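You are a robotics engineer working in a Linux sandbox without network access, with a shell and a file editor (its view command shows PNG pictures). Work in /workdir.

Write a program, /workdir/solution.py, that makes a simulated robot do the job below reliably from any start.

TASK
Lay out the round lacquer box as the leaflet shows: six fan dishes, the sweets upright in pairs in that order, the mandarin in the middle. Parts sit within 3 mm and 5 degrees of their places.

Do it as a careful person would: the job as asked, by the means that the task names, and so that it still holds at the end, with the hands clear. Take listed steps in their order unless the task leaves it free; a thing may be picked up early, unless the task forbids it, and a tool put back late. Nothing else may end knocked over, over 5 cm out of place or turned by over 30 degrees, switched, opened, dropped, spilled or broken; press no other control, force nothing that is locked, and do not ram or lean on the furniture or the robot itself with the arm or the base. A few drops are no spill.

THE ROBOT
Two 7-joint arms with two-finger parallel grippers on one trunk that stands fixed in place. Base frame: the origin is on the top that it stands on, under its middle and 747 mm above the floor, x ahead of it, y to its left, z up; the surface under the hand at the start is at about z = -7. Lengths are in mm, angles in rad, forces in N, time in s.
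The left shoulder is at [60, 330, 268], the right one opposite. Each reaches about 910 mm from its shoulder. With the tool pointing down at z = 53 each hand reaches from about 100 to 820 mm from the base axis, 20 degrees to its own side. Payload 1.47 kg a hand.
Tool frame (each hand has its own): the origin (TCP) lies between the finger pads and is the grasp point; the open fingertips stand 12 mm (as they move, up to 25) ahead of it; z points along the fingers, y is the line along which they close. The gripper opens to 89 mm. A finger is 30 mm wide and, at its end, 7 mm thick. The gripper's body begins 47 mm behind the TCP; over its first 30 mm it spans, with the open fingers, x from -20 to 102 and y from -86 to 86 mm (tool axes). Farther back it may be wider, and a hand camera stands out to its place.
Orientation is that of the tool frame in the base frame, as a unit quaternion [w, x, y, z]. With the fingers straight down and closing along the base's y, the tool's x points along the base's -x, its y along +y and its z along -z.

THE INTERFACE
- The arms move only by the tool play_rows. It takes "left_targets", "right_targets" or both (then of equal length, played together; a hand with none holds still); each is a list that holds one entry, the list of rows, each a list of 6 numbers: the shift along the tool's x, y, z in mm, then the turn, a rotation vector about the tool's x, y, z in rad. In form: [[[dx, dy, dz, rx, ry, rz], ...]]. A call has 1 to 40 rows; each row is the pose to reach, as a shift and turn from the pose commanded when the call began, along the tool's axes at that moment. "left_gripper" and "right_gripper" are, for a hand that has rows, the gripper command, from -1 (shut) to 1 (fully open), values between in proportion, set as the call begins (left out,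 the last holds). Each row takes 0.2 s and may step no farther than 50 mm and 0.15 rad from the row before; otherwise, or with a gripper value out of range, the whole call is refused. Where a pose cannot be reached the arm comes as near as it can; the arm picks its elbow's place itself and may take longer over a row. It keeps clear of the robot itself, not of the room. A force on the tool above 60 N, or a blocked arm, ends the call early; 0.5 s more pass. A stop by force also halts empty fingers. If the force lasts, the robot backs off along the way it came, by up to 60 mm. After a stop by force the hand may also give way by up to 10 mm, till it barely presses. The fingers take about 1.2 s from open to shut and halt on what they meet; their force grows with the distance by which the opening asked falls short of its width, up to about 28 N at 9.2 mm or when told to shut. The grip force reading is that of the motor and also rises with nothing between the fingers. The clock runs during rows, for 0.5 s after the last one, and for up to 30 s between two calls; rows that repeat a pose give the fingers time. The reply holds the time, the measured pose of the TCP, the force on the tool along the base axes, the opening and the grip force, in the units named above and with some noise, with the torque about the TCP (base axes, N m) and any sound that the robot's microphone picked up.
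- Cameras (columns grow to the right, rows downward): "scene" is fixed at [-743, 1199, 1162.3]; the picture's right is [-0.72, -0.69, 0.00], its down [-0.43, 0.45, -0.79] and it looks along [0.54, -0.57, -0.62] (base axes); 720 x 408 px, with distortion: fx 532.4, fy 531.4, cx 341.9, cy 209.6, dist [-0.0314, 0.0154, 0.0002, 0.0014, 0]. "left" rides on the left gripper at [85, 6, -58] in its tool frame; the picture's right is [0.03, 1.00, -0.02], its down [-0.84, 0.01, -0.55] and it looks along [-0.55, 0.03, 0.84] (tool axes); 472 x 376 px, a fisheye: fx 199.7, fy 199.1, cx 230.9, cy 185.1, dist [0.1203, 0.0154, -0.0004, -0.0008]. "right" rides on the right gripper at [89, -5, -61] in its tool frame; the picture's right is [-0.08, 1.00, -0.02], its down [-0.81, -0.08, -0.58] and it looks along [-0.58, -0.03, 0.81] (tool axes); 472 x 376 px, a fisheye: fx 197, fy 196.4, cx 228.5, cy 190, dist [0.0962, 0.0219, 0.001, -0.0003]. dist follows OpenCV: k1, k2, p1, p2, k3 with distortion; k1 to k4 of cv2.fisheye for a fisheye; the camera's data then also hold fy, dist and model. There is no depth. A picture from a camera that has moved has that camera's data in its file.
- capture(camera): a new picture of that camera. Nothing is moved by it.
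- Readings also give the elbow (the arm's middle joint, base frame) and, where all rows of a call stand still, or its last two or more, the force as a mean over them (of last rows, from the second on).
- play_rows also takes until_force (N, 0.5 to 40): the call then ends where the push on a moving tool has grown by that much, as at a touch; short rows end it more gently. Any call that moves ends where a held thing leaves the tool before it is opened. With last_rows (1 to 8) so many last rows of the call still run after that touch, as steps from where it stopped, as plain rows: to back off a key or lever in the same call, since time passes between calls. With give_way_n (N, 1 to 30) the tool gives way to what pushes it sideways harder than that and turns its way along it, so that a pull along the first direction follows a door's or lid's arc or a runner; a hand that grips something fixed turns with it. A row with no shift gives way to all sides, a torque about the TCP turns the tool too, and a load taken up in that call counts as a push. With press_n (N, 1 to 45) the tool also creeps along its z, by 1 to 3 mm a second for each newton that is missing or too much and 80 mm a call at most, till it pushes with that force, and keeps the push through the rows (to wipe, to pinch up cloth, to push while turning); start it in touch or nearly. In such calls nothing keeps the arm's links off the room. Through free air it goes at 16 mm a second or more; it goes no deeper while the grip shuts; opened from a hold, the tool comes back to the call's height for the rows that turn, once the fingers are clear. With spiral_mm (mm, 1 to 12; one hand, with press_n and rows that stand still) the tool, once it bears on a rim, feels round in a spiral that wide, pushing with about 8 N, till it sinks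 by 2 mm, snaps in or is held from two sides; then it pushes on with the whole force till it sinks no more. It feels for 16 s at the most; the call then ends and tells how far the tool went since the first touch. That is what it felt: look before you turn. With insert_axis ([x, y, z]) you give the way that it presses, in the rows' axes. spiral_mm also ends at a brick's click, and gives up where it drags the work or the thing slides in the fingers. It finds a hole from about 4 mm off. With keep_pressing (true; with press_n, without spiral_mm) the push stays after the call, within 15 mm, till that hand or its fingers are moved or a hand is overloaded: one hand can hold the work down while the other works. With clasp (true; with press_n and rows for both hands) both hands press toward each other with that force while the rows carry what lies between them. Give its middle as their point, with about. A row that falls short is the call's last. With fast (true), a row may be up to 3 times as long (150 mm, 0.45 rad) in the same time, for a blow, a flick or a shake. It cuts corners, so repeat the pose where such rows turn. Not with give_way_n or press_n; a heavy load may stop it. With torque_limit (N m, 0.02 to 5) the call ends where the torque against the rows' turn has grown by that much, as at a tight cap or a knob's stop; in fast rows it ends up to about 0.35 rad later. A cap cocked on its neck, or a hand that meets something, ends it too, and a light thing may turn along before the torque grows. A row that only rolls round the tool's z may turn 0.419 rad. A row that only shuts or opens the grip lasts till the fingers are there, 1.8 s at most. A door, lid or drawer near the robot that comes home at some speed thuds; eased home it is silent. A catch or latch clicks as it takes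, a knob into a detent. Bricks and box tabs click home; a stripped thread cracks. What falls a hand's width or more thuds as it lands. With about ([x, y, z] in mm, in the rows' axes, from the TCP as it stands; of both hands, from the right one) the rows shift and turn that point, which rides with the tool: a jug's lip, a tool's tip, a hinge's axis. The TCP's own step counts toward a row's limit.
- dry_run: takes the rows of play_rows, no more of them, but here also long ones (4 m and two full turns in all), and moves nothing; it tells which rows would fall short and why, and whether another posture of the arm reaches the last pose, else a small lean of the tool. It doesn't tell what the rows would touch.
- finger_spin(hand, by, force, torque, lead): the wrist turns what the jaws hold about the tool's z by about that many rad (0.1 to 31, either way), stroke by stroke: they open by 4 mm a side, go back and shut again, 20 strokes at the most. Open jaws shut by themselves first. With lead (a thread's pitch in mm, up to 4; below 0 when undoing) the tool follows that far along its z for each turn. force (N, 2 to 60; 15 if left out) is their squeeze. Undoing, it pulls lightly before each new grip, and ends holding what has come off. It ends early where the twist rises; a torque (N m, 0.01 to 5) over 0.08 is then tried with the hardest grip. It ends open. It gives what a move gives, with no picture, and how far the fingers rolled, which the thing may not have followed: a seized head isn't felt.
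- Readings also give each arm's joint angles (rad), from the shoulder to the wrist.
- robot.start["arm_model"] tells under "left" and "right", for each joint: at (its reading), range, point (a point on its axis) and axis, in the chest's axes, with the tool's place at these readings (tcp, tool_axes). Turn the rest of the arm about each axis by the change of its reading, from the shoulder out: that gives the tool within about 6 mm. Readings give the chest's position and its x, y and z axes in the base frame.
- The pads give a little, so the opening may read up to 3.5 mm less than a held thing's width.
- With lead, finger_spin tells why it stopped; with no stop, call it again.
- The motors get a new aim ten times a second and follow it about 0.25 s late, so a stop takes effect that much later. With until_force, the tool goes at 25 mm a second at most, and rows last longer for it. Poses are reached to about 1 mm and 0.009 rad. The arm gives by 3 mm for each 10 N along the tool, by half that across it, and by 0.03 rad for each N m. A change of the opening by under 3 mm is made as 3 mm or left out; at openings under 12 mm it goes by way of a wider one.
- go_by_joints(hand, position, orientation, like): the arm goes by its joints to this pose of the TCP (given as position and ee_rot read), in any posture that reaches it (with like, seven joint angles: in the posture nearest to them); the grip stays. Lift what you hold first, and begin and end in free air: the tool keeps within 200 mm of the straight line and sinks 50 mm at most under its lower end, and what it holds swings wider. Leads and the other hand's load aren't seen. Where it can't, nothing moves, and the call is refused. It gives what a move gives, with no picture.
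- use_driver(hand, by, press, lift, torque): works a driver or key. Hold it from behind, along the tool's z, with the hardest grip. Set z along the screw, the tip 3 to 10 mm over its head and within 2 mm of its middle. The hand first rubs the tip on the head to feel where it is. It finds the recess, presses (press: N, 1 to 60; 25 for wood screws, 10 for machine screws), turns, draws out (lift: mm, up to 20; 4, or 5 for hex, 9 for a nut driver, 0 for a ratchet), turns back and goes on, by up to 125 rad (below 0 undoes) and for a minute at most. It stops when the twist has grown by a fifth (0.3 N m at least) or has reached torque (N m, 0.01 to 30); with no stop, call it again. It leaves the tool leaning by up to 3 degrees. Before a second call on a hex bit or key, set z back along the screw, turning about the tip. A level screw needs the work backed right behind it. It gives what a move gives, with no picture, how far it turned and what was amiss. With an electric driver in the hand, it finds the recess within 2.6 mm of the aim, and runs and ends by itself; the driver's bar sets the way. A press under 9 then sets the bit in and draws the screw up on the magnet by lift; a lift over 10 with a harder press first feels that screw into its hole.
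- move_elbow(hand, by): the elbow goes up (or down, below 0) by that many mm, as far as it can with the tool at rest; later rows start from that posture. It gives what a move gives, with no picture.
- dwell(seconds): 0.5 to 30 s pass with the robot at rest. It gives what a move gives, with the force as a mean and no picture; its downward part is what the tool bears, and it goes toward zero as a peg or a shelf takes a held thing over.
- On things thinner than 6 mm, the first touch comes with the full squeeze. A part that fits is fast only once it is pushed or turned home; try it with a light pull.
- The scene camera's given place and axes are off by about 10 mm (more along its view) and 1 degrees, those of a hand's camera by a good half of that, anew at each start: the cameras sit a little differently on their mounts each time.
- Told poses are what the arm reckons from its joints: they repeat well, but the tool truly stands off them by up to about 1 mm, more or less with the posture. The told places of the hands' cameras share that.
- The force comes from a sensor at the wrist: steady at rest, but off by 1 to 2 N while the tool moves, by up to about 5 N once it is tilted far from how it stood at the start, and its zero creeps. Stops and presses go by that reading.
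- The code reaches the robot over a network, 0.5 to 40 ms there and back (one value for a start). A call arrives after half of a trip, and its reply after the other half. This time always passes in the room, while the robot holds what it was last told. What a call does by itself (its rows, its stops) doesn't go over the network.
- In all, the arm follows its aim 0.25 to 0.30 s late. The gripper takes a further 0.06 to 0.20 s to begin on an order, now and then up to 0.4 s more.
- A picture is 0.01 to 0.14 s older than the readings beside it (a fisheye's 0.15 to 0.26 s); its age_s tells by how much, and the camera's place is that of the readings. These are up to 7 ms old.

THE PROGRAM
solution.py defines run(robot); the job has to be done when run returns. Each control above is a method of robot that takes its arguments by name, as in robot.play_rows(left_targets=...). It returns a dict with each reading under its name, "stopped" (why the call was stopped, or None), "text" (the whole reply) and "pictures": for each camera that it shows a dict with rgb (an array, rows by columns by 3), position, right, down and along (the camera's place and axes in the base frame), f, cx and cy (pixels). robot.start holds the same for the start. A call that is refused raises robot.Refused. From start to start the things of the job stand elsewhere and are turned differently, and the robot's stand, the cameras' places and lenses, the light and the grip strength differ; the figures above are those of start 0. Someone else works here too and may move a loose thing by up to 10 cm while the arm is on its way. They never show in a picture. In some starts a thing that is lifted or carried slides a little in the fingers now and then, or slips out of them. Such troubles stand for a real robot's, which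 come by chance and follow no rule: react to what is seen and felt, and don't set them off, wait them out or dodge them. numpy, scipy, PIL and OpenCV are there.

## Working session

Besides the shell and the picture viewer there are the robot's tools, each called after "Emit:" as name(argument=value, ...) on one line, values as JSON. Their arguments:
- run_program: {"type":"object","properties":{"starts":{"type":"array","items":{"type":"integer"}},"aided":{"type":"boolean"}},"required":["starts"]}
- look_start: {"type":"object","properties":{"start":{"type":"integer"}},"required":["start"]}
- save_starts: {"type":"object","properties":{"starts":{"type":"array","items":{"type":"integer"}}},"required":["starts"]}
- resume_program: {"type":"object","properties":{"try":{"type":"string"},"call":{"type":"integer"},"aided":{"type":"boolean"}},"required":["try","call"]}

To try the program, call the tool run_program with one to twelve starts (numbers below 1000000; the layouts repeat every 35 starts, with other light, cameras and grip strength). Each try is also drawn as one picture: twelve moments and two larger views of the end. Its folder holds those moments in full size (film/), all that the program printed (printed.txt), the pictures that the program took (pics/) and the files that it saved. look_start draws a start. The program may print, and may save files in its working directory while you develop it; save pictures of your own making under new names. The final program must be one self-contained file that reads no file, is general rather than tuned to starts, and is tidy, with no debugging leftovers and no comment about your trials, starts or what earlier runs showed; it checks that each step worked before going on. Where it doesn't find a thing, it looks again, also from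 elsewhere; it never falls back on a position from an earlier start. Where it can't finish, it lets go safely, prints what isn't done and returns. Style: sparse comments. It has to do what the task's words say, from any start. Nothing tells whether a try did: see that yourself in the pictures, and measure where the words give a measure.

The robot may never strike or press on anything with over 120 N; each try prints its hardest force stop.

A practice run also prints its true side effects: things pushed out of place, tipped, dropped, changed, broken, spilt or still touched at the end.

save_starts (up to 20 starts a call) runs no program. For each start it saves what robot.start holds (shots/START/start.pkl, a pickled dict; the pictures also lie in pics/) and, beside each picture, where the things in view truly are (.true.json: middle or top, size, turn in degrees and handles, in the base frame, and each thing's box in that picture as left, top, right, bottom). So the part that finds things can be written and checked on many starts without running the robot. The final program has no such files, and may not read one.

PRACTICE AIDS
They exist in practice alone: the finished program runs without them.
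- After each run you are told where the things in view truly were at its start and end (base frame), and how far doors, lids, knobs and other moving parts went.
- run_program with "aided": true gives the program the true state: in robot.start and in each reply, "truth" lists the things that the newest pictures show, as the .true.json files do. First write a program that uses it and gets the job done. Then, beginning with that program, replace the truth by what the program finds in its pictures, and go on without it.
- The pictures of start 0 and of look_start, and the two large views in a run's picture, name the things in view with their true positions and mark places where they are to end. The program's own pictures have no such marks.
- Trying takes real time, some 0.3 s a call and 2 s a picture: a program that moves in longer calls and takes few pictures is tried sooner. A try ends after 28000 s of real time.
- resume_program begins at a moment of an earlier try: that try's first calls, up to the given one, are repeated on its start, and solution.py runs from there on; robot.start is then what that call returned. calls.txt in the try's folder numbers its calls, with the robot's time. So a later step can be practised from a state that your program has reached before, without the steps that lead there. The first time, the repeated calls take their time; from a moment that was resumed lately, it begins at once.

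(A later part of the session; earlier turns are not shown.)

Emit:
run_program(starts=[229,244,216,200,210,211,212,217,218,219,220,222], aided=true)

```text
start 229: the program ran to its end; ended at 1521 s after 1015 calls; force stops 0; side effects: none; picture: runs/052_start229/film.png
truly, at the start (base frame, mm): round lacquer box middle [292.0, 108.0, 3.0], turned -108.0 degrees; fan dish middle [40.0, 184.0, 5.0], turned -17.0 degrees; fan dish middle [150.0, 429.0, 5.0], turned 174.0 degrees; fan dish middle [265.0, 347.0, 5.0], turned -66.0 degrees; fan dish middle [297.0, 468.0, 5.0], turned -66.0 degrees; fan dish middle [356.0, 343.0, 5.0], turned -93.0 degrees; fan dish middle [397.0, 545.0, 5.0], turned -80.0 degrees; sesame ball middle [170.0, -109.0, 11.0], turned 32.0 degrees; sesame ball middle [209.0, -166.0, 11.0], turned 75.0 degrees; green tea ball middle [314.0, -173.0, 11.0], turned 154.0 degrees; green tea ball middle [271.0, -168.0, 11.0], turned 111.0 degrees; cocoa cookie middle [326.0, -116.0, 6.0], turned 72.0 degrees; cocoa cookie middle [318.0, -234.0, 6.0], turned -13.0 degrees; rose coconut ball middle [395.0, -218.0, 11.0], turned 163.0 degrees; rose coconut ball middle [276.0, -219.0, 11.0], turned -74.0 degrees; almond cookie middle [182.0, -223.0, 6.0], turned -178.0 degrees
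truly, at the end (base frame, mm): round lacquer box middle [292.0, 108.0, 3.0], turned -108.0 degrees; fan dish middle [243.0, 164.0, 12.0], turned 42.0 degrees; fan dish middle [220.0, 93.0, 12.0], turned 102.0 degrees; fan dish middle [269.0, 37.0, 12.0], turned 163.0 degrees; fan dish middle [316.0, 179.0, 12.0], turned -17.0 degrees; fan dish middle [366.0, 124.0, 12.0], turned -77.0 degrees; fan dish middle [343.0, 52.0, 12.0], turned -138.0 degrees; sesame ball middle [284.0, 29.0, 18.0], turned -157.0 degrees; sesame ball middle [252.0, 39.0, 18.0], turned 45.0 degrees; green tea ball middle [358.0, 61.0, 18.0], turned -166.0 degrees; green tea ball middle [332.0, 38.0, 18.0], turned 141.0 degrees; cocoa cookie middle [373.0, 107.0, 14.0], turned 110.0 degrees; cocoa cookie middle [366.0, 142.0, 14.0], turned -23.0 degrees; rose coconut ball middle [300.0, 189.0, 18.0], turned -46.0 degrees; rose coconut ball middle [334.0, 177.0, 18.0], turned -8.0 degrees; almond cookie middle [227.0, 154.0, 14.0], turned 54.0 degrees
stopped in row 5 (right hand): the held thing left the tool; the commanded pose is now the measured one
d 0.7/0.4 0.7/0.9 0.8/0.8 0.7/0.8 0.7/1.2 0.6/1.5 s 0.7/1.6 0.3/1.7 g 0.4/1.0 0.6/0.7 c 0.5/0.5 0.9/0.9 r 0.5/0.5 1.1/1.2 a 0.3 0.4/1.1 t 0.8 0.9 m 0.8
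calls 1016 pics 138 real 1393 s, robot 1302 s

start 244: the program ran to its end; ended at 1748 s after 1217 calls; force stops 0; side effects: none; picture: runs/052_start244/film.png
truly, at the start (base frame, mm): round lacquer box middle [342.0, -468.0, 1.0], turned -85.0 degrees; fan dish middle [176.0, -251.0, 2.0], turned 3.0 degrees; fan dish middle [164.0, -111.0, 2.0], turned -109.0 degrees; fan dish middle [315.0, -252.0, 2.0], turned -80.0 degrees; fan dish middle [302.0, -90.0, 2.0], turned -74.0 degrees; fan dish middle [414.0, -255.0, 2.0], turned -90.0 degrees; fan dish middle [491.0, -101.0, 2.0], turned 164.0 degrees; sesame ball middle [327.0, -798.0, 9.0], turned -69.0 degrees; sesame ball middle [391.0, -670.0, 9.0], turned -163.0 degrees; green tea ball middle [189.0, -662.0, 9.0], turned -99.0 degrees; green tea ball middle [174.0, -791.0, 9.0], turned 46.0 degrees; cocoa cookie middle [325.0, -728.0, 4.0], turned -11.0 degrees; cocoa cookie middle [331.0, -670.0, 4.0], turned 127.0 degrees; rose coconut ball middle [381.0, -826.0, 9.0], turned -9.0 degrees; rose coconut ball middle [243.0, -784.0, 9.0], turned 140.0 degrees; almond cookie middle [209.0, -734.0, 4.0], turned 91.0 degrees
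truly, at the end (base frame, mm): round lacquer box middle [342.0, -468.0, 1.0], turned -85.0 degrees; fan dish middle [334.0, -386.0, 11.0], turned 5.0 degrees; fan dish middle [349.0, -550.0, 11.0], turned -173.0 degrees; fan dish middle [409.0, -420.0, 11.0], turned -54.0 degrees; fan dish middle [267.0, -434.0, 11.0], turned 65.0 degrees; fan dish middle [418.0, -502.0, 11.0], turned -114.0 degrees; fan dish middle [274.0, -516.0, 11.0], turned 126.0 degrees; sesame ball middle [369.0, -552.0, 18.0], turned -25.0 degrees; sesame ball middle [329.0, -557.0, 18.0], turned -178.0 degrees; green tea ball middle [413.0, -522.0, 18.0], turned -53.0 degrees; green tea ball middle [429.0, -485.0, 18.0], turned -9.0 degrees; cocoa cookie middle [423.0, -435.0, 12.0], turned 27.0 degrees; cocoa cookie middle [401.0, -403.0, 12.0], turned 153.0 degrees; almond cookie middle [256.0, -450.0, 12.0], turned 86.0 degrees; almond cookie middle [272.0, -415.0, 12.0], turned -51.0 degrees; taro swirl puff middle [282.0, -534.0, 18.0], turned 13.0 degrees
stopped in row 8 (right hand): the held thing left the tool; the commanded pose is now the measured one
stopped in row 5 (right hand): the held thing left the tool; the commanded pose is now the measured one
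stopped in row 9 (right hand): the held thing left the tool; the commanded pose is now the measured one
d 0.8/0.8 0.8/1.4 0.8/1.1 0.6/1.1 0.6/1.1 0.5/0.4 s 1.0/0.8 0.7/1.1 g 0.2/1.2 1.2/1.6 c 1.4/1.9 1.3/1.6 r 0.1/1.5 0.7/1.1 a 1.2 1.4/1.5 t 0.5 0.3 m 0.2
calls 1218 pics 182 real 1544 s, robot 1441 s

start 216: the program ran to its end; ended at 2057 s after 1438 calls; force stops 0; side effects: sweet mandarin broken; picture: runs/052_start216/film.png
truly, at the start (base frame, mm): round lacquer box middle [308.0, -42.0, 6.0], turned -87.0 degrees; fan dish middle [136.0, 105.0, 7.0], turned 104.0 degrees; fan dish middle [232.0, 269.0, 7.0], turned 46.0 degrees; fan dish middle [286.0, 162.0, 7.0], turned -22.0 degrees; fan dish middle [370.0, 315.0, 7.0], turned -84.0 degrees; fan dish middle [424.0, 170.0, 7.0], turned 172.0 degrees; fan dish middle [593.0, 309.0, 7.0], turned 134.0 degrees; sesame ball middle [293.0, -355.0, 13.0], turned -130.0 degrees; sesame ball middle [254.0, -367.0, 13.0], turned -161.0 degrees; green tea ball middle [221.0, -240.0, 13.0], turned -95.0 degrees; green tea ball middle [352.0, -278.0, 13.0], turned -148.0 degrees; cocoa cookie middle [354.0, -339.0, 8.0], turned -25.0 degrees; cocoa cookie middle [417.0, -333.0, 8.0], turned 20.0 degrees; rose coconut ball middle [416.0, -253.0, 13.0], turned -81.0 degrees; rose coconut ball middle [297.0, -231.0, 13.0], turned -154.0 degrees; almond cookie middle [245.0, -327.0, 8.0], turned -118.0 degrees
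truly, at the end (base frame, mm): round lacquer box middle [308.0, -42.0, 6.0], turned -87.0 degrees; fan dish middle [245.0, -82.0, 15.0], turned 122.0 degrees; fan dish middle [374.0, -76.0, 15.0], turned -117.0 degrees; fan dish middle [304.0, 33.0, 15.0], turned 3.0 degrees; fan dish middle [371.0, -2.0, 15.0], turned -57.0 degrees; fan dish middle [312.0, -117.0, 15.0], turned -177.0 degrees; fan dish middle [242.0, -7.0, 15.0], turned 62.0 degrees; sesame ball middle [294.0, -122.0, 21.0], turned -105.0 degrees; sesame ball middle [330.0, -120.0, 21.0], turned -93.0 degrees; green tea ball middle [386.0, -62.0, 21.0], turned -127.0 degrees; green tea ball middle [369.0, -93.0, 21.0], turned -179.0 degrees; cocoa cookie middle [383.0, -15.0, 16.0], turned 34.0 degrees; cocoa cookie middle [364.0, 15.0, 16.0], turned -36.0 degrees; rose coconut ball middle [322.0, 37.0, 21.0], turned -60.0 degrees; almond cookie middle [231.0, -21.0, 16.0], turned 25.0 degrees; taro swirl puff middle [232.0, -69.0, 21.0], turned 180.0 degrees
the sesame ball has not arrived
the arm fell short
the mandarin is not squarely in the fingers
the mandarin has not arrived
the mandarin is not squarely in the fingers
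d 0.6/0.2 0.7/0.7 0.5/0.8 0.3/0.2 0.8/1.3 0.4/0.9 s 1.3/0.7 1.5/0.6 g 0.2/1.1 0.2/0.5 c 1.0/0.9 0.4/0.9 r 0.5/0.3 0.5/0.6 a 1.3/1.9 1.5 t 0.4 0.9 m 0.3
calls 1439 pics 232 real 1835 s, robot 1712 s

start 200: the program ran to its end; ended at 2767 s after 2090 calls; force stops 0; side effects: sweet mandarin broken; picture: runs/052_start200/film.png
truly, at the start (base frame, mm): round lacquer box middle [338.0, -68.0, 6.0], turned -88.0 degrees; fan dish middle [169.0, 154.0, 7.0], turned -17.0 degrees; fan dish middle [192.0, 318.0, 7.0], turned -86.0 degrees; fan dish middle [363.0, 200.0, 7.0], turned -100.0 degrees; fan dish middle [351.0, 313.0, 7.0], turned 87.0 degrees; fan dish middle [483.0, 200.0, 7.0], turned -78.0 degrees; fan dish middle [523.0, 359.0, 7.0], turned 16.0 degrees; sesame ball middle [174.0, -305.0, 14.0], turned 113.0 degrees; sesame ball middle [376.0, -388.0, 14.0], turned -11.0 degrees; green tea ball middle [246.0, -351.0, 14.0], turned -92.0 degrees; green tea ball middle [285.0, -248.0, 14.0], turned 48.0 degrees; cocoa cookie middle [300.0, -379.0, 9.0], turned 14.0 degrees; cocoa cookie middle [358.0, -439.0, 9.0], turned 137.0 degrees; rose coconut ball middle [396.0, -338.0, 14.0], turned 121.0 degrees; rose coconut ball middle [348.0, -277.0, 14.0], turned -177.0 degrees; almond cookie middle [196.0, -269.0, 9.0], turned -36.0 degrees
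truly, at the end (base frame, mm): round lacquer box middle [338.0, -68.0, 6.0], turned -88.0 degrees; fan dish middle [407.0, -104.0, 15.0], turned -118.0 degrees; fan dish middle [273.0, -110.0, 15.0], turned 122.0 degrees; fan dish middle [403.0, -27.0, 15.0], turned -57.0 degrees; fan dish middle [271.0, -31.0, 15.0], turned 62.0 degrees; fan dish middle [342.0, -146.0, 15.0], turned -178.0 degrees; fan dish middle [336.0, 9.0, 15.0], turned 1.0 degrees; sesame ball middle [323.0, -150.0, 22.0], turned 155.0 degrees; sesame ball middle [360.0, -148.0, 22.0], turned 26.0 degrees; green tea ball middle [402.0, -122.0, 22.0], turned -174.0 degrees; green tea ball middle [418.0, -90.0, 22.0], turned 10.0 degrees; cocoa cookie middle [417.0, -40.0, 17.0], turned 78.0 degrees; cocoa cookie middle [396.0, -10.0, 17.0], turned -28.0 degrees; rose coconut ball middle [317.0, 12.0, 22.0], turned 67.0 degrees; rose coconut ball middle [354.0, 12.0, 22.0], turned 143.0 degrees; almond cookie middle [276.0, -13.0, 17.0], turned 47.0 degrees
the mandarin is not squarely in the fingers
the mandarin is not squarely in the fingers
the mandarin is not squarely in the fingers
the mandarin is not squarely in the fingers
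the mandarin is not squarely in the fingers
the mandarin is not squarely in the fingers
d 0.7/1.5 0.2/0.8 1.1/0.6 0.6/0.8 1.1/1.5 1.1/1.2 s 0.4/0.9 0.1/0.6 g 0.3/1.3 0.2/0.6 c 0.3/1.0 1.0/1.2 r 1.1/1.7 0.1/0.6 a 0.8/0.9 1.0 t 0.4 0.5 m 1.5
calls 2091 pics 255 real 2656 s, robot 2493 s

start 210: the program ran to its end; ended at 1768 s after 1147 calls; force stops 0; side effects: none; picture: runs/052_start210/film.png
truly, at the start (base frame, mm): round lacquer box middle [345.0, 169.0, 4.0], turned -86.0 degrees; fan dish middle [201.0, 371.0, 5.0], turned 47.0 degrees; fan dish middle [167.0, 509.0, 5.0], turned -104.0 degrees; fan dish middle [321.0, 399.0, 5.0], turned -73.0 degrees; fan dish middle [307.0, 550.0, 5.0], turned -100.0 degrees; fan dish middle [436.0, 426.0, 5.0], turned -96.0 degrees; fan dish middle [550.0, 570.0, 5.0], turned -18.0 degrees; sesame ball middle [300.0, -17.0, 12.0], turned -140.0 degrees; sesame ball middle [109.0, -96.0, 12.0], turned 158.0 degrees; green tea ball middle [146.0, -31.0, 12.0], turned 80.0 degrees; green tea ball middle [192.0, -21.0, 12.0], turned -65.0 degrees; cocoa cookie middle [132.0, -140.0, 7.0], turned -103.0 degrees; cocoa cookie middle [251.0, -41.0, 7.0], turned 94.0 degrees; rose coconut ball middle [293.0, -165.0, 12.0], turned 4.0 degrees; rose coconut ball middle [325.0, -93.0, 12.0], turned -21.0 degrees; almond cookie middle [244.0, -151.0, 7.0], turned -132.0 degrees
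truly, at the end (base frame, mm): round lacquer box middle [291.0, 216.0, 4.0], turned -86.0 degrees; fan dish middle [216.0, 254.0, 14.0], turned 64.0 degrees; fan dish middle [223.0, 169.0, 14.0], turned 124.0 degrees; fan dish middle [362.0, 263.0, 14.0], turned -56.0 degrees; fan dish middle [368.0, 179.0, 14.0], turned -115.0 degrees; fan dish middle [298.0, 132.0, 14.0], turned -176.0 degrees; fan dish middle [286.0, 300.0, 14.0], turned 5.0 degrees; sesame ball middle [316.0, 131.0, 21.0], turned -116.0 degrees; sesame ball middle [278.0, 127.0, 21.0], turned 127.0 degrees; green tea ball middle [379.0, 195.0, 21.0], turned 53.0 degrees; green tea ball middle [363.0, 160.0, 21.0], turned -74.0 degrees; cocoa cookie middle [353.0, 281.0, 15.0], turned 165.0 degrees; cocoa cookie middle [376.0, 248.0, 15.0], turned 144.0 degrees; rose coconut ball middle [305.0, 305.0, 21.0], turned 93.0 degrees; rose coconut ball middle [266.0, 302.0, 21.0], turned -96.0 degrees; almond cookie middle [221.0, 274.0, 15.0], turned -51.0 degrees
the box has been moved
stopped in row 5 (left hand): the held thing left the tool; the commanded pose is now the measured one
d 0.3/1.1 0.8/1.3 0.4/1.2 0.4/0.8 1.0/1.3 0.9/1.8 s 1.1/1.3 1.3/2.2 g 0.7/1.9 1.2/0.7 c 0.9/0.6 0.8/1.3 r 0.6/0.5 0.5/1.6 a 0.8/1.1 0.6 t 0.4 0.7 m 0.4
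calls 1148 pics 174 real 1569 s, robot 1465 s

start 211: the program ran to its end; ended at 1919 s after 1218 calls; force stops 0; side effects: none; picture: runs/052_start211/film.png
truly, at the start (base frame, mm): round lacquer box middle [287.0, -109.0, 7.0], turned -91.0 degrees; fan dish middle [140.0, 151.0, 8.0], turned 140.0 degrees; fan dish middle [202.0, 342.0, 8.0], turned -119.0 degrees; fan dish middle [321.0, 169.0, 8.0], turned -80.0 degrees; fan dish middle [327.0, 291.0, 8.0], turned -179.0 degrees; fan dish middle [427.0, 169.0, 8.0], turned -81.0 degrees; fan dish middle [575.0, 186.0, 8.0], turned 92.0 degrees; sesame ball middle [250.0, -357.0, 15.0], turned 77.0 degrees; sesame ball middle [366.0, -380.0, 15.0], turned 112.0 degrees; green tea ball middle [148.0, -422.0, 15.0], turned -80.0 degrees; green tea ball middle [298.0, -328.0, 15.0], turned 157.0 degrees; cocoa cookie middle [365.0, -321.0, 10.0], turned -64.0 degrees; cocoa cookie middle [231.0, -310.0, 10.0], turned -56.0 degrees; rose coconut ball middle [316.0, -369.0, 15.0], turned -43.0 degrees; rose coconut ball middle [171.0, -363.0, 15.0], turned 175.0 degrees; almond cookie middle [182.0, -305.0, 10.0], turned -169.0 degrees
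truly, at the end (base frame, mm): round lacquer box middle [288.0, -109.0, 7.0], turned -92.0 degrees; fan dish middle [213.0, -148.0, 17.0], turned 118.0 degrees; fan dish middle [290.0, -25.0, 17.0], turned -2.0 degrees; fan dish middle [362.0, -70.0, 17.0], turned -62.0 degrees; fan dish middle [359.0, -154.0, 17.0], turned -122.0 degrees; fan dish middle [286.0, -193.0, 17.0], turned 178.0 degrees; fan dish middle [217.0, -64.0, 17.0], turned 57.0 degrees; sesame ball middle [265.0, -196.0, 24.0], turned 154.0 degrees; sesame ball middle [305.0, -198.0, 24.0], turned 145.0 degrees; green tea ball middle [352.0, -174.0, 24.0], turned 47.0 degrees; green tea ball middle [374.0, -139.0, 24.0], turned 124.0 degrees; cocoa cookie middle [356.0, -51.0, 18.0], turned -52.0 degrees; cocoa cookie middle [376.0, -86.0, 18.0], turned -7.0 degrees; rose coconut ball middle [271.0, -20.0, 24.0], turned -56.0 degrees; rose coconut ball middle [311.0, -22.0, 24.0], turned -171.0 degrees; almond cookie middle [223.0, -46.0, 18.0], turned -91.0 degrees
stopped in row 5 (right hand): the held thing left the tool; the commanded pose is now the measured one
stopped in row 8 (right hand): the held thing left the tool; the commanded pose is now the measured one
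d 1.4/1.0 0.4/0.6 0.7/0.7 0.9/1.0 0.4/0.6 0.4/0.8 s 0.9/0.7 0.9/0.3 g 1.5/0.9 0.7/0.5 c 1.0/0.6 0.8/1.5 r 0.4/0.7 0.9/0.3 a 1.0/1.4 0.2 t 0.9 1.2 m 0.3
calls 1219 pics 176 real 1628 s, robot 1528 s

start 212: the program ran to its end; ended at 1463 s after 934 calls; force stops 0; side effects: none; picture: runs/052_start212/film.png
truly, at the start (base frame, mm): round lacquer box middle [323.0, -45.0, 8.0], turned 167.0 degrees; fan dish middle [130.0, 130.0, 9.0], turned -49.0 degrees; fan dish middle [212.0, 312.0, 9.0], turned -126.0 degrees; fan dish middle [301.0, 186.0, 9.0], turned -85.0 degrees; fan dish middle [346.0, 313.0, 9.0], turned -66.0 degrees; fan dish middle [437.0, 166.0, 9.0], turned -81.0 degrees; fan dish middle [452.0, 305.0, 9.0], turned -102.0 degrees; sesame ball middle [340.0, -343.0, 15.0], turned 69.0 degrees; sesame ball middle [393.0, -296.0, 15.0], turned 69.0 degrees; green tea ball middle [289.0, -333.0, 15.0], turned -120.0 degrees; green tea ball middle [358.0, -399.0, 15.0], turned -163.0 degrees; cocoa cookie middle [267.0, -283.0, 11.0], turned -110.0 degrees; cocoa cookie middle [425.0, -360.0, 11.0], turned -75.0 degrees; rose coconut ball middle [223.0, -264.0, 15.0], turned -23.0 degrees; rose coconut ball middle [196.0, -400.0, 15.0], turned -35.0 degrees; almond cookie middle [237.0, -353.0, 11.0], turned 64.0 degrees
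truly, at the end (base frame, mm): round lacquer box middle [323.0, -45.0, 8.0], turned 167.0 degrees; fan dish middle [251.0, -28.0, 17.0], turned 78.0 degrees; fan dish middle [273.0, -100.0, 17.0], turned 138.0 degrees; fan dish middle [396.0, -62.0, 17.0], turned -103.0 degrees; fan dish middle [374.0, 9.0, 17.0], turned -42.0 degrees; fan dish middle [346.0, -116.0, 17.0], turned -163.0 degrees; fan dish middle [302.0, 25.0, 17.0], turned 18.0 degrees; sesame ball middle [330.0, -124.0, 23.0], turned 111.0 degrees; sesame ball middle [364.0, -114.0, 23.0], turned 53.0 degrees; green tea ball middle [396.0, -80.0, 23.0], turned -115.0 degrees; green tea ball middle [404.0, -46.0, 23.0], turned 159.0 degrees; cocoa cookie middle [364.0, 25.0, 18.0], turned -95.0 degrees; cocoa cookie middle [389.0, -1.0, 18.0], turned -93.0 degrees; rose coconut ball middle [318.0, 35.0, 23.0], turned -100.0 degrees; rose coconut ball middle [284.0, 23.0, 23.0], turned 157.0 degrees; almond cookie middle [252.0, -10.0, 18.0], turned 43.0 degrees
d 0.2/1.5 0.6/1.1 0.9/0.6 0.8/0.8 0.4/0.4 0.5/1.1 s 0.5/1.5 0.5/1.3 g 0.9/1.6 0.6/1.8 c 1.2/0.4 1.2/1.8 r 0.8/0.9 0.3/1.1 a 0.3/0.4 0.7 t 1.2 0.6 m 1.2
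calls 935 pics 130 real 1321 s, robot 1222 s

start 217: the program ran to its end; ended at 2121 s after 1399 calls; force stops 0; side effects: none; picture: runs/052_start217/film.png
truly, at the start (base frame, mm): round lacquer box middle [361.0, -30.0, 0.0], turned 180.0 degrees; fan dish middle [154.0, 73.0, 2.0], turned 96.0 degrees; fan dish middle [106.0, 196.0, 2.0], turned -59.0 degrees; fan dish middle [288.0, 186.0, 2.0], turned -99.0 degrees; fan dish middle [588.0, 322.0, 2.0], turned 132.0 degrees; fan dish middle [425.0, 223.0, 2.0], turned -77.0 degrees; fan dish middle [459.0, 418.0, 2.0], turned -169.0 degrees; sesame ball middle [199.0, -307.0, 8.0], turned 123.0 degrees; sesame ball middle [438.0, -291.0, 8.0], turned -102.0 degrees; green tea ball middle [242.0, -346.0, 8.0], turned 19.0 degrees; green tea ball middle [259.0, -301.0, 8.0], turned -134.0 degrees; cocoa cookie middle [295.0, -364.0, 3.0], turned 118.0 degrees; cocoa cookie middle [405.0, -327.0, 3.0], turned -121.0 degrees; rose coconut ball middle [255.0, -242.0, 8.0], turned 160.0 degrees; rose coconut ball middle [215.0, -216.0, 8.0], turned -38.0 degrees; almond cookie middle [366.0, -228.0, 3.0], turned 18.0 degrees
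truly, at the end (base frame, mm): round lacquer box middle [361.0, -30.0, 0.0], turned 180.0 degrees; fan dish middle [284.0, -28.0, 10.0], turned 90.0 degrees; fan dish middle [323.0, -97.0, 10.0], turned 150.0 degrees; fan dish middle [438.0, -30.0, 10.0], turned -90.0 degrees; fan dish middle [322.0, 38.0, 10.0], turned 30.0 degrees; fan dish middle [400.0, 37.0, 10.0], turned -29.0 degrees; fan dish middle [400.0, -97.0, 10.0], turned -149.0 degrees; sesame ball middle [305.0, -91.0, 16.0], turned -151.0 degrees; sesame ball middle [337.0, -108.0, 16.0], turned -35.0 degrees; green tea ball middle [417.0, -91.0, 16.0], turned -37.0 degrees; green tea ball middle [386.0, -109.0, 16.0], turned -170.0 degrees; cocoa cookie middle [442.0, -49.0, 11.0], turned 143.0 degrees; cocoa cookie middle [441.0, -12.0, 11.0], turned -176.0 degrees; rose coconut ball middle [386.0, 49.0, 16.0], turned 109.0 degrees; rose coconut ball middle [418.0, 31.0, 16.0], turned -157.0 degrees; almond cookie middle [305.0, 31.0, 11.0], turned -34.0 degrees
the fingers met something beside the almond cookie
the almond cookie is not where it was
d 1.7/0.7 0.9/0.4 0.6/0.3 0.8/0.3 1.0/1.1 0.6/2.0 s 1.0/0.7 0.4/1.6 g 0.8/0.9 0.5/0.7 c 0.5/0.3 1.3/1.3 r 0.4/0.3 0.3/0.9 a 0.9 0.8/0.7 t 0.4 0.7 m 0.9
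calls 1400 pics 254 real 1846 s, robot 1698 s

start 218: the program ran to its end; ended at 2089 s after 1409 calls; force stops 0; side effects: none; picture: runs/052_start218/film.png
truly, at the start (base frame, mm): round lacquer box middle [345.0, -173.0, 0.0], turned -104.0 degrees; fan dish middle [141.0, 1.0, 2.0], turned -41.0 degrees; fan dish middle [203.0, 257.0, 2.0], turned 31.0 degrees; fan dish middle [299.0, 24.0, 2.0], turned -162.0 degrees; fan dish middle [330.0, 183.0, 2.0], turned -65.0 degrees; fan dish middle [416.0, 89.0, 2.0], turned -16.0 degrees; fan dish middle [536.0, 142.0, 2.0], turned 172.0 degrees; sesame ball middle [396.0, -346.0, 8.0], turned -159.0 degrees; sesame ball middle [316.0, -377.0, 8.0], turned 149.0 degrees; green tea ball middle [254.0, -440.0, 8.0], turned -112.0 degrees; green tea ball middle [307.0, -503.0, 8.0], turned 34.0 degrees; cocoa cookie middle [318.0, -442.0, 3.0], turned 76.0 degrees; cocoa cookie middle [440.0, -397.0, 3.0], turned -112.0 degrees; rose coconut ball middle [391.0, -418.0, 8.0], turned -56.0 degrees; rose coconut ball middle [414.0, -459.0, 8.0], turned -131.0 degrees; almond cookie middle [360.0, -491.0, 3.0], turned -131.0 degrees
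truly, at the end (base frame, mm): round lacquer box middle [346.0, -173.0, 0.0], turned -104.0 degrees; fan dish middle [365.0, -95.0, 10.0], turned -14.0 degrees; fan dish middle [327.0, -251.0, 10.0], turned 166.0 degrees; fan dish middle [403.0, -228.0, 10.0], turned -133.0 degrees; fan dish middle [288.0, -117.0, 10.0], turned 46.0 degrees; fan dish middle [423.0, -151.0, 10.0], turned -74.0 degrees; fan dish middle [269.0, -194.0, 10.0], turned 107.0 degrees; sesame ball middle [344.0, -258.0, 16.0], turned -137.0 degrees; sesame ball middle [307.0, -250.0, 16.0], turned 130.0 degrees; green tea ball middle [392.0, -244.0, 16.0], turned -147.0 degrees; green tea ball middle [419.0, -217.0, 16.0], turned -11.0 degrees; cocoa cookie middle [431.0, -168.0, 11.0], turned 79.0 degrees; cocoa cookie middle [421.0, -132.0, 11.0], turned -20.0 degrees; rose coconut ball middle [348.0, -86.0, 16.0], turned -24.0 degrees; rose coconut ball middle [385.0, -96.0, 16.0], turned -106.0 degrees; almond cookie middle [299.0, -100.0, 11.0], turned 174.0 degrees
stopped in row 13 (left hand): the held thing left the tool; the commanded pose is now the measured one
the dish does not go into its place
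stopped in row 5 (right hand): the held thing left the tool; the commanded pose is now the measured one
d 1.4/0.5 0.4/1.3 0.8/0.4 0.5/0.5 0.1/0.2 0.7/1.2 s 1.1/0.3 0.7/1.6 g 1.0/2.0 0.8/1.3 c 1.3/1.5 0.5/1.2 r 0.5/0.3 0.8/0.7 a 0.5/0.4 0.5 t 0.6 0.3 m 0.1
calls 1410 pics 222 real 1939 s, robot 1813 s

start 219: the program ran to its end; ended at 1609 s after 1018 calls; force stops 0; side effects: none; picture: runs/052_start219/film.png
truly, at the start (base frame, mm): round lacquer box middle [363.0, -59.0, 8.0], turned 70.0 degrees; fan dish middle [167.0, -56.0, 10.0], turned 77.0 degrees; fan dish middle [226.0, 349.0, 10.0], turned -15.0 degrees; fan dish middle [370.0, 140.0, 10.0], turned -75.0 degrees; fan dish middle [379.0, 286.0, 10.0], turned -86.0 degrees; fan dish middle [212.0, 237.0, 10.0], turned -109.0 degrees; fan dish middle [536.0, 339.0, 10.0], turned 120.0 degrees; sesame ball middle [264.0, -371.0, 16.0], turned 42.0 degrees; sesame ball middle [327.0, -322.0, 16.0], turned -149.0 degrees; green tea ball middle [174.0, -255.0, 16.0], turned -55.0 degrees; green tea ball middle [295.0, -236.0, 16.0], turned -161.0 degrees; cocoa cookie middle [328.0, -378.0, 11.0], turned -62.0 degrees; cocoa cookie middle [379.0, -352.0, 11.0], turned -124.0 degrees; rose coconut ball middle [221.0, -394.0, 16.0], turned 7.0 degrees; rose coconut ball middle [235.0, -266.0, 16.0], turned 152.0 degrees; almond cookie middle [196.0, -316.0, 11.0], turned -163.0 degrees
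truly, at the end (base frame, mm): round lacquer box middle [363.0, -59.0, 8.0], turned 70.0 degrees; fan dish middle [291.0, -72.0, 17.0], turned 101.0 degrees; fan dish middle [337.0, -128.0, 17.0], turned 160.0 degrees; fan dish middle [435.0, -46.0, 17.0], turned -80.0 degrees; fan dish middle [389.0, 10.0, 17.0], turned -19.0 degrees; fan dish middle [410.0, -115.0, 17.0], turned -139.0 degrees; fan dish middle [316.0, -3.0, 17.0], turned 41.0 degrees; sesame ball middle [353.0, -137.0, 23.0], turned 105.0 degrees; sesame ball middle [321.0, -125.0, 23.0], turned 178.0 degrees; green tea ball middle [425.0, -107.0, 23.0], turned 53.0 degrees; green tea ball middle [399.0, -129.0, 23.0], turned -129.0 degrees; cocoa cookie middle [442.0, -64.0, 19.0], turned -27.0 degrees; cocoa cookie middle [436.0, -29.0, 19.0], turned -117.0 degrees; rose coconut ball middle [373.0, 19.0, 23.0], turned 139.0 degrees; rose coconut ball middle [407.0, 8.0, 23.0], turned -152.0 degrees; almond cookie middle [300.0, -11.0, 19.0], turned 8.0 degrees
the dish does not go into its place
d 0.3/0.9 0.8/0.3 0.4/0.4 0.6/0.8 0.5/0.3 0.9/0.4 s 1.1/1.0 1.0/0.5 g 0.6/0.4 1.1/1.2 c 0.8/0.9 0.8/0.9 r 1.4/1.2 0.4/0.5 a 0.6 1.1/0.5 t 0.7 0.2 m 1.1
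calls 1019 pics 142 real 1486 s, robot 1376 s

start 220: the program ran to its end; ended at 1548 s after 970 calls; force stops 0; side effects: none; picture: runs/052_start220/film.png
truly, at the start (base frame, mm): round lacquer box middle [307.0, 112.0, 2.0], turned -89.0 degrees; fan dish middle [260.0, 371.0, 3.0], turned -99.0 degrees; fan dish middle [97.0, 448.0, 3.0], turned -19.0 degrees; fan dish middle [338.0, 317.0, 3.0], turned -101.0 degrees; fan dish middle [384.0, 500.0, 3.0], turned 91.0 degrees; fan dish middle [463.0, 309.0, 3.0], turned -85.0 degrees; fan dish middle [581.0, 372.0, 3.0], turned -73.0 degrees; sesame ball middle [184.0, -82.0, 10.0], turned -150.0 degrees; sesame ball middle [135.0, -164.0, 10.0], turned 169.0 degrees; green tea ball middle [136.0, -110.0, 10.0], turned 94.0 degrees; green tea ball middle [232.0, -106.0, 10.0], turned -14.0 degrees; cocoa cookie middle [266.0, -221.0, 4.0], turned -98.0 degrees; cocoa cookie middle [323.0, -85.0, 4.0], turned -159.0 degrees; rose coconut ball middle [203.0, -215.0, 10.0], turned -113.0 degrees; rose coconut ball middle [315.0, -206.0, 10.0], turned 125.0 degrees; almond cookie middle [137.0, -224.0, 4.0], turned -93.0 degrees
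truly, at the end (base frame, mm): round lacquer box middle [307.0, 113.0, 2.0], turned -89.0 degrees; fan dish middle [310.0, 28.0, 12.0], turned -178.0 degrees; fan dish middle [306.0, 197.0, 12.0], turned 0.0 degrees; fan dish middle [379.0, 156.0, 12.0], turned -59.0 degrees; fan dish middle [234.0, 153.0, 12.0], turned 61.0 degrees; fan dish middle [381.0, 73.0, 12.0], turned -119.0 degrees; fan dish middle [235.0, 70.0, 12.0], turned 121.0 degrees; sesame ball middle [329.0, 25.0, 19.0], turned 178.0 degrees; sesame ball middle [289.0, 24.0, 19.0], turned 112.0 degrees; green tea ball middle [375.0, 54.0, 19.0], turned 39.0 degrees; green tea ball middle [394.0, 88.0, 19.0], turned -15.0 degrees; cocoa cookie middle [392.0, 142.0, 13.0], turned 114.0 degrees; cocoa cookie middle [371.0, 175.0, 13.0], turned -123.0 degrees; rose coconut ball middle [286.0, 200.0, 19.0], turned 176.0 degrees; rose coconut ball middle [326.0, 201.0, 19.0], turned -159.0 degrees; almond cookie middle [220.0, 136.0, 13.0], turned -112.0 degrees
the green tea ball is not where it was
d 1.4/1.9 0.8/0.9 0.3/0.3 0.8/0.5 0.9/0.9 0.9/0.3 s 0.9/1.0 1.0/0.3 g 0.5/1.7 0.3/0.2 c 1.2/1.4 1.6/1.3 r 0.4/0.4 0.3/1.1 a 0.6 0.9/1.9 t 1.2 0.1 m 1.0
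calls 971 pics 135 real 1380 s, robot 1280 s

start 222: the program ran to its end; ended at 1411 s after 942 calls; force stops 0; side effects: none; picture: runs/052_start222/film.png
truly, at the start (base frame, mm): round lacquer box middle [351.0, -133.0, 7.0], turned -77.0 degrees; fan dish middle [150.0, -61.0, 9.0], turned 49.0 degrees; fan dish middle [157.0, 128.0, 9.0], turned 118.0 degrees; fan dish middle [295.0, 63.0, 9.0], turned 47.0 degrees; fan dish middle [425.0, 265.0, 9.0], turned 101.0 degrees; fan dish middle [413.0, 130.0, 9.0], turned -93.0 degrees; fan dish middle [536.0, 209.0, 9.0], turned -118.0 degrees; sesame ball middle [296.0, -462.0, 15.0], turned -54.0 degrees; sesame ball middle [228.0, -483.0, 15.0], turned -91.0 degrees; green tea ball middle [368.0, -473.0, 15.0], turned -25.0 degrees; green tea ball middle [450.0, -338.0, 15.0], turned -130.0 degrees; cocoa cookie middle [299.0, -405.0, 10.0], turned -29.0 degrees; cocoa cookie middle [453.0, -421.0, 10.0], turned -60.0 degrees; rose coconut ball middle [292.0, -361.0, 15.0], turned -128.0 degrees; rose coconut ball middle [356.0, -398.0, 15.0], turned -83.0 degrees; almond cookie middle [391.0, -339.0, 10.0], turned -58.0 degrees
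truly, at the end (base frame, mm): round lacquer box middle [352.0, -132.0, 7.0], turned -77.0 degrees; fan dish middle [277.0, -107.0, 17.0], turned 72.0 degrees; fan dish middle [295.0, -186.0, 17.0], turned 133.0 degrees; fan dish middle [336.0, -53.0, 17.0], turned 12.0 degrees; fan dish middle [368.0, -210.0, 17.0], turned -167.0 degrees; fan dish middle [411.0, -78.0, 17.0], turned -48.0 degrees; fan dish middle [429.0, -155.0, 17.0], turned -107.0 degrees; sesame ball middle [388.0, -210.0, 24.0], turned -5.0 degrees; sesame ball middle [350.0, -218.0, 24.0], turned -116.0 degrees; green tea ball middle [427.0, -174.0, 24.0], turned -62.0 degrees; green tea ball middle [439.0, -138.0, 24.0], turned -134.0 degrees; cocoa cookie middle [401.0, -62.0, 18.0], turned -41.0 degrees; cocoa cookie middle [427.0, -90.0, 18.0], turned -82.0 degrees; rose coconut ball middle [354.0, -46.0, 24.0], turned -97.0 degrees; rose coconut ball middle [317.0, -53.0, 24.0], turned -118.0 degrees; almond cookie middle [279.0, -89.0, 18.0], turned -58.0 degrees
d 1.2/2.0 0.8/0.6 0.3/0.8 0.6/2.3 0.2/2.3 1.2/1.7 s 1.3/2.0 0.6/1.9 g 1.0/1.1 1.3/1.1 c 0.4/1.1 0.2/1.6 r 0.8/2.0 1.3/3.2 a 0.6/1.6 0.5 t 1.1 1.2 m 1.2
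calls 943 pics 132 real 1290 s, robot 1184 s
```

```bash
cd /workdir && ls && wc -l src/*.py && diff -r data/src_048 src | head -400
```

```text
data
dev
mk
nt
pics
runs
sb
shots
solution.py
src
start0
tmp
   300 src/a_shapes.py
    88 src/b_view.py
   292 src/c_fit.py
   268 src/d_find.py
   207 src/e_hand.py
   187 src/f_scene.py
   409 src/g_plan.py
   558 src/h_job.py
  2309 total
diff -r data/src_048/a_shapes.py src/a_shapes.py
108c108
<     It is `width` wide to fingers that reach down to `grip_height`.
---
>     It is `width` wide to fingers that reach down to `grip_height`, and a grip force of `hold` carries it.
116c116
<     squeeze: float
---
>     hold: float
126,129c126,130
< BALL = Round(16.0, 27.3, 11.3, 16.0, 30.0, 10.5, 1.6)
< COOKIE = Round(15.3, 16.4, 8.2, 2.5, 32.0, 8.6, 1.6)
< MANDARIN = Round(26.5, 47.0, 23.5, 23.5, 53.0, 17.0, 4.0)
< BALL_AT_RIM = 25.2
---
> BALL = Round(16.0, 27.3, 11.3, 16.0, 30.0, 10.5, 0.25)
> COOKIE = Round(15.3, 16.4, 8.2, 2.5, 32.0, 8.6, 0.25)
> COOKIE_TOP = replace(COOKIE, radius=14.7, waist=14.4, fillet=2.0)
> MANDARIN = Round(26.7, 43.0, 21.5, 19.5, 53.0, 17.0, 1.8)
> BALL_AT_RIM, SQUEEZE = 25.2, 1.6
diff -r data/src_048/c_fit.py src/c_fit.py
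43a44,50
> def trace_shade(view, points, normals, reach):
>     """Finds where round a closed outline the brightness falls off most steeply."""
>     level = ndimage.gaussian_filter1d(profiles(view, view.chroma[..., 2], points, normals, reach), 2, axis=0, mode="wrap")
>     shift, strength = peaks(-np.gradient(level, STEP, axis=1))
>     return shift, True, strength > 0.03
> 
> 
161c168
< def silhouette(thing, view):
---
> def silhouette(thing, view, shape=None):
163c170
<     shape = thing.shape
---
>     shape = shape or thing.shape
175c182,184
<     shapes = {view: silhouette(thing, view) for view in views}
---
>     """An upright round thing as fitted to its outline. Of an almond cookie in a dish only the lit top stands out."""
>     by_top = thing.kind == "almond cookie" and thing.at[2] > (BOX_FLOOR + 0.5) * thing.scale
>     shapes = {view: silhouette(thing, view, COOKIE_TOP if by_top else None) for view in views}
181c190,191
<     values, share = fit_outline(views, outline, trace_edge, np.r_[thing.at, 0], np.r_[spread, 0.3], reaches, past)
---
>     trace = trace_shade if by_top else trace_edge
>     values, share = fit_outline(views, outline, trace, np.r_[thing.at, 0], np.r_[spread, 0.3], reaches, past)
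248,252c258,259
< def lie_of_cookie(views, cookie, past, floor):
<     """A cookie lies flat on the floor if that suits its outlines; its top is the rougher face."""
<     flat, share = fit_round(views, replace(cookie, at=np.r_[cookie.at[:2], floor], up=UP), past)
<     cookie = flat if share > 0.65 else cookie
< 
---
> def lie_of_cookie(views, cookie):
>     """A cookie's top is its rougher face."""
260c267,279
< def lie_of_round(views, guesses, past):
---
> def lie_of_mandarin(views, fruit):
>     """A mandarin's top is where its green stem shows, or else underneath."""
>     axes, total, weight = all_axes(0.1), 0, 0.3
>     for view in views:
>         reds = view.sample(view.chroma, fruit.middle + fruit.scale * MANDARIN.waist * axes) @ [[1, 1], [0, 0], [0, 1]]
>         facing = excess(axes @ normalised(view.position - fruit.middle) - 0.3)
>         total, weight = total + facing * excess(np.median(reds[facing > 0], 0) - reds).min(1), weight + facing
>     stem = axes[np.argmax(total / weight)] if np.max(total / weight) > 0.12 else -np.sign(fruit.up[2]) * fruit.up
>     return replace(fruit, up=UP if stem[2] > 0.9 else stem)
> 
> 
> def lie_of_round(views, guesses, past, floor):
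>     """The best fit from any of the guesses; a cookie lies flat on the floor if that suits its outlines."""
263,264c282,285
<         thing, share = fit_fallen(views, thing, past, UP[None] if thing.shape is MANDARIN else all_axes(0.22))
<     return thing, share
---
>         thing, share = fit_fallen(views, thing, past, all_axes(0.22))
>     flats = [fit_round(views, replace(near, at=np.r_[near.at[:2], floor(near.at)], up=UP), past)
>              for near in (thing, guesses[0]) if thing.shape is COOKIE]
>     return best_fit([flat for flat in flats if flat[1] > 0.65] or [(thing, share)])
diff -r data/src_048/d_find.py src/d_find.py
241c241
< def find_rounds(views, kinds, scale, around, reach, floor, wanted, least=0.55):
---
> def find_rounds(views, kinds, scale, around, reach, floor, wanted, least=0.55, hints=()):
244,245c244,245
<     found = []
<     for spot in round_spots(views, next(iter(shapes)), scale, around[:2] - reach, around[:2] + reach, wanted):
---
>     found, hinted = [], [at * [1, 1, 0] for at in hints if wanted(at)]
>     for spot in hinted + round_spots(views, next(iter(shapes)), scale, around[:2] - reach, around[:2] + reach, wanted):
diff -r data/src_048/e_hand.py src/e_hand.py
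189c189
<     def pinch(self, opening):
---
>     def pinch(self, opening, hold):
191c191
<         for tight, enough in zip(opening - 0.45 * np.arange(5), (0.25, 0.2, 0.15, 0.15, 0.15)):
---
>         for tight, enough in zip(opening - 0.45 * np.arange(5), hold * np.array([1, 0.8, 0.6, 0.6, 0.6])):
diff -r data/src_048/f_scene.py src/f_scene.py
108,109c108,111
<             least = MANDARIN_CONTRAST if thing.shape is MANDARIN else SWEET_CONTRAST
<             found = share > 0.58 and contrast(views, fitted) > least and colour_misfit(views, fitted, self.white) < 6
---
>             enough, least = (0.48, MANDARIN_CONTRAST) if thing.shape is MANDARIN else (0.58, SWEET_CONTRAST)
>             found = share > enough and contrast(views, fitted) > least and colour_misfit(views, fitted, self.white) < 6
>             if found and thing.shape is MANDARIN and np.linalg.norm(views[0].position - fitted.middle) < 210:
>                 found = not lie_of_mandarin(views, fitted).tipped
147c149
<     def guesses(self, views, kind, around, reach):
---
>     def guesses(self, views, kind, around, reach, hints):
153,154c155,157
<         spots = find_rounds(views, [kind], self.box.scale, around, reach + 40, self.floor, self.vacancy(kind, around, reach), 0.2)
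<         costs = {thing: unlikeness(views, thing, self.white) for thing, in spots}
---
>         vacant = self.vacancy(kind, around, reach)
>         spots = find_rounds(views, [kind], self.box.scale, around, reach + 40, self.floor, vacant, 0.2, hints)
>         costs = {thing: unlikeness(views, thing, self.white) - any(span(thing.at - at) < 3 for at in hints) for thing, in spots}
166,168c169,172
<         thing, share = lie_of_round(views, guesses, past)
<         floor, room = self.floor(thing.at), nearest_gap(past, thing.middle[None])[0]
<         if share > 0.42 and room > 7 and thing.at[2] > floor - 3 and colour_misfit(views[:1], thing, self.white) < 4:
---
>         thing, share = lie_of_round(views, guesses, past, self.floor)
>         floor, room = self.floor(thing.at), min(nearest_gap(past, thing.middle[None] + 2 * UP)[0], stand_gap(thing.middle))
>         enough = 0.5 if thing.kind == "almond cookie" else 0.42
>         if share > enough and room > 7 and thing.at[2] > floor - 3 and colour_misfit(views[:1], thing, self.white) < 4:
171,172c175,176
<             elif thing.shape is COOKIE:
<                 thing = lie_of_cookie(views, thing, past, floor)
---
>             else:
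>                 thing = (lie_of_cookie if thing.shape is COOKIE else lie_of_mandarin)(views, thing)
diff -r data/src_048/g_plan.py src/g_plan.py
56c56
<     tight, loose = width - shape.squeeze, width + (8 if shape is MANDARIN else 1.3)
---
>     tight, loose = width - SQUEEZE, width + (8 if shape is MANDARIN else 1.3)
91c91
<     tight = width - sweet.shape.squeeze - (0.4 if depth > 0 else 0.7)
---
>     tight = width - SQUEEZE - (0.4 if depth > 0 else 0.7)
99a100,102
>     if sweet.shape is MANDARIN:
>         yield yaws[slant < 0.4], tip_grasps(sweet, 0, 6, ROLLING_TILTS)
>         return
383,385c386,388
<         places, is_sweet = self.spare_places(thing, [self.scene.box]), thing.kind in SWEETS
<         moves = self.moves([thing], places) if places and not (is_sweet and thing.tipped) else []
<         return moves + (dearer(self.rolls(thing, places), 3 * bool(moves)) if places and is_sweet and cheapest(moves) > 3 else [])
---
>         places, is_round = self.spare_places(thing, [self.scene.box]), thing.kind != "dish"
>         moves = self.moves([thing], places) if places and not (is_round and thing.tipped) else []
>         return moves + (dearer(self.rolls(thing, places), 3 * bool(moves)) if places and is_round and cheapest(moves) > 3 else [])
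diff -r data/src_048/h_job.py src/h_job.py
187c187
<     def recognise(self, views, kind, around, reach):
---
>     def recognise(self, views, kind, around, reach, hints=()):
193c193
<                 kinds.append(thing.kind)
---
>                 kinds, hints = kinds + [thing.kind], (*hints, thing.at)
198c198
<             for guess in scene.guesses(views, sought, around, reach):
---
>             for guess in scene.guesses(views, sought, around, reach, hints):
206,207c206,207
<         scene, searched = self.scene, []
<         for at in (*self.hints.pop(kind, ()), scene.tray.at, scene.box.at):
---
>         scene, hints, searched = self.scene, self.hints.pop(kind, ()), []
>         for at in (*hints, scene.tray.at, scene.box.at):
212c212
<                 if self.recognise(views, kind, at, 170):
---
>                 if self.recognise(views, kind, at, 170, hints):
284,287c284,285
<         if thing.kind in SWEETS:
<             tight = hand.pinch(grasp.tight)
<             grasp = replace(move.rolled or grasp, tight=tight, loose=max(grasp.loose, tight + 3.1))
<         else:
---
>         grasp = move.rolled or grasp
>         if thing.kind == "dish":
288a287,289
>         else:
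>             tight = hand.pinch(grasp.tight, thing.shape.hold)
>             grasp = replace(grasp, tight=tight, loose=max(grasp.loose, tight + 3.1))
291c292,293
<         if not -7 < hand.opening - grasp.width < 3 or thing.kind == "dish" and not hand.clamps:
---
>         is_felt = thing.kind in SWEETS or (hand.clamps if thing.kind == "dish" else hand.feels_load())
>         if not (is_felt and -7 < hand.opening - grasp.width < 3):
```

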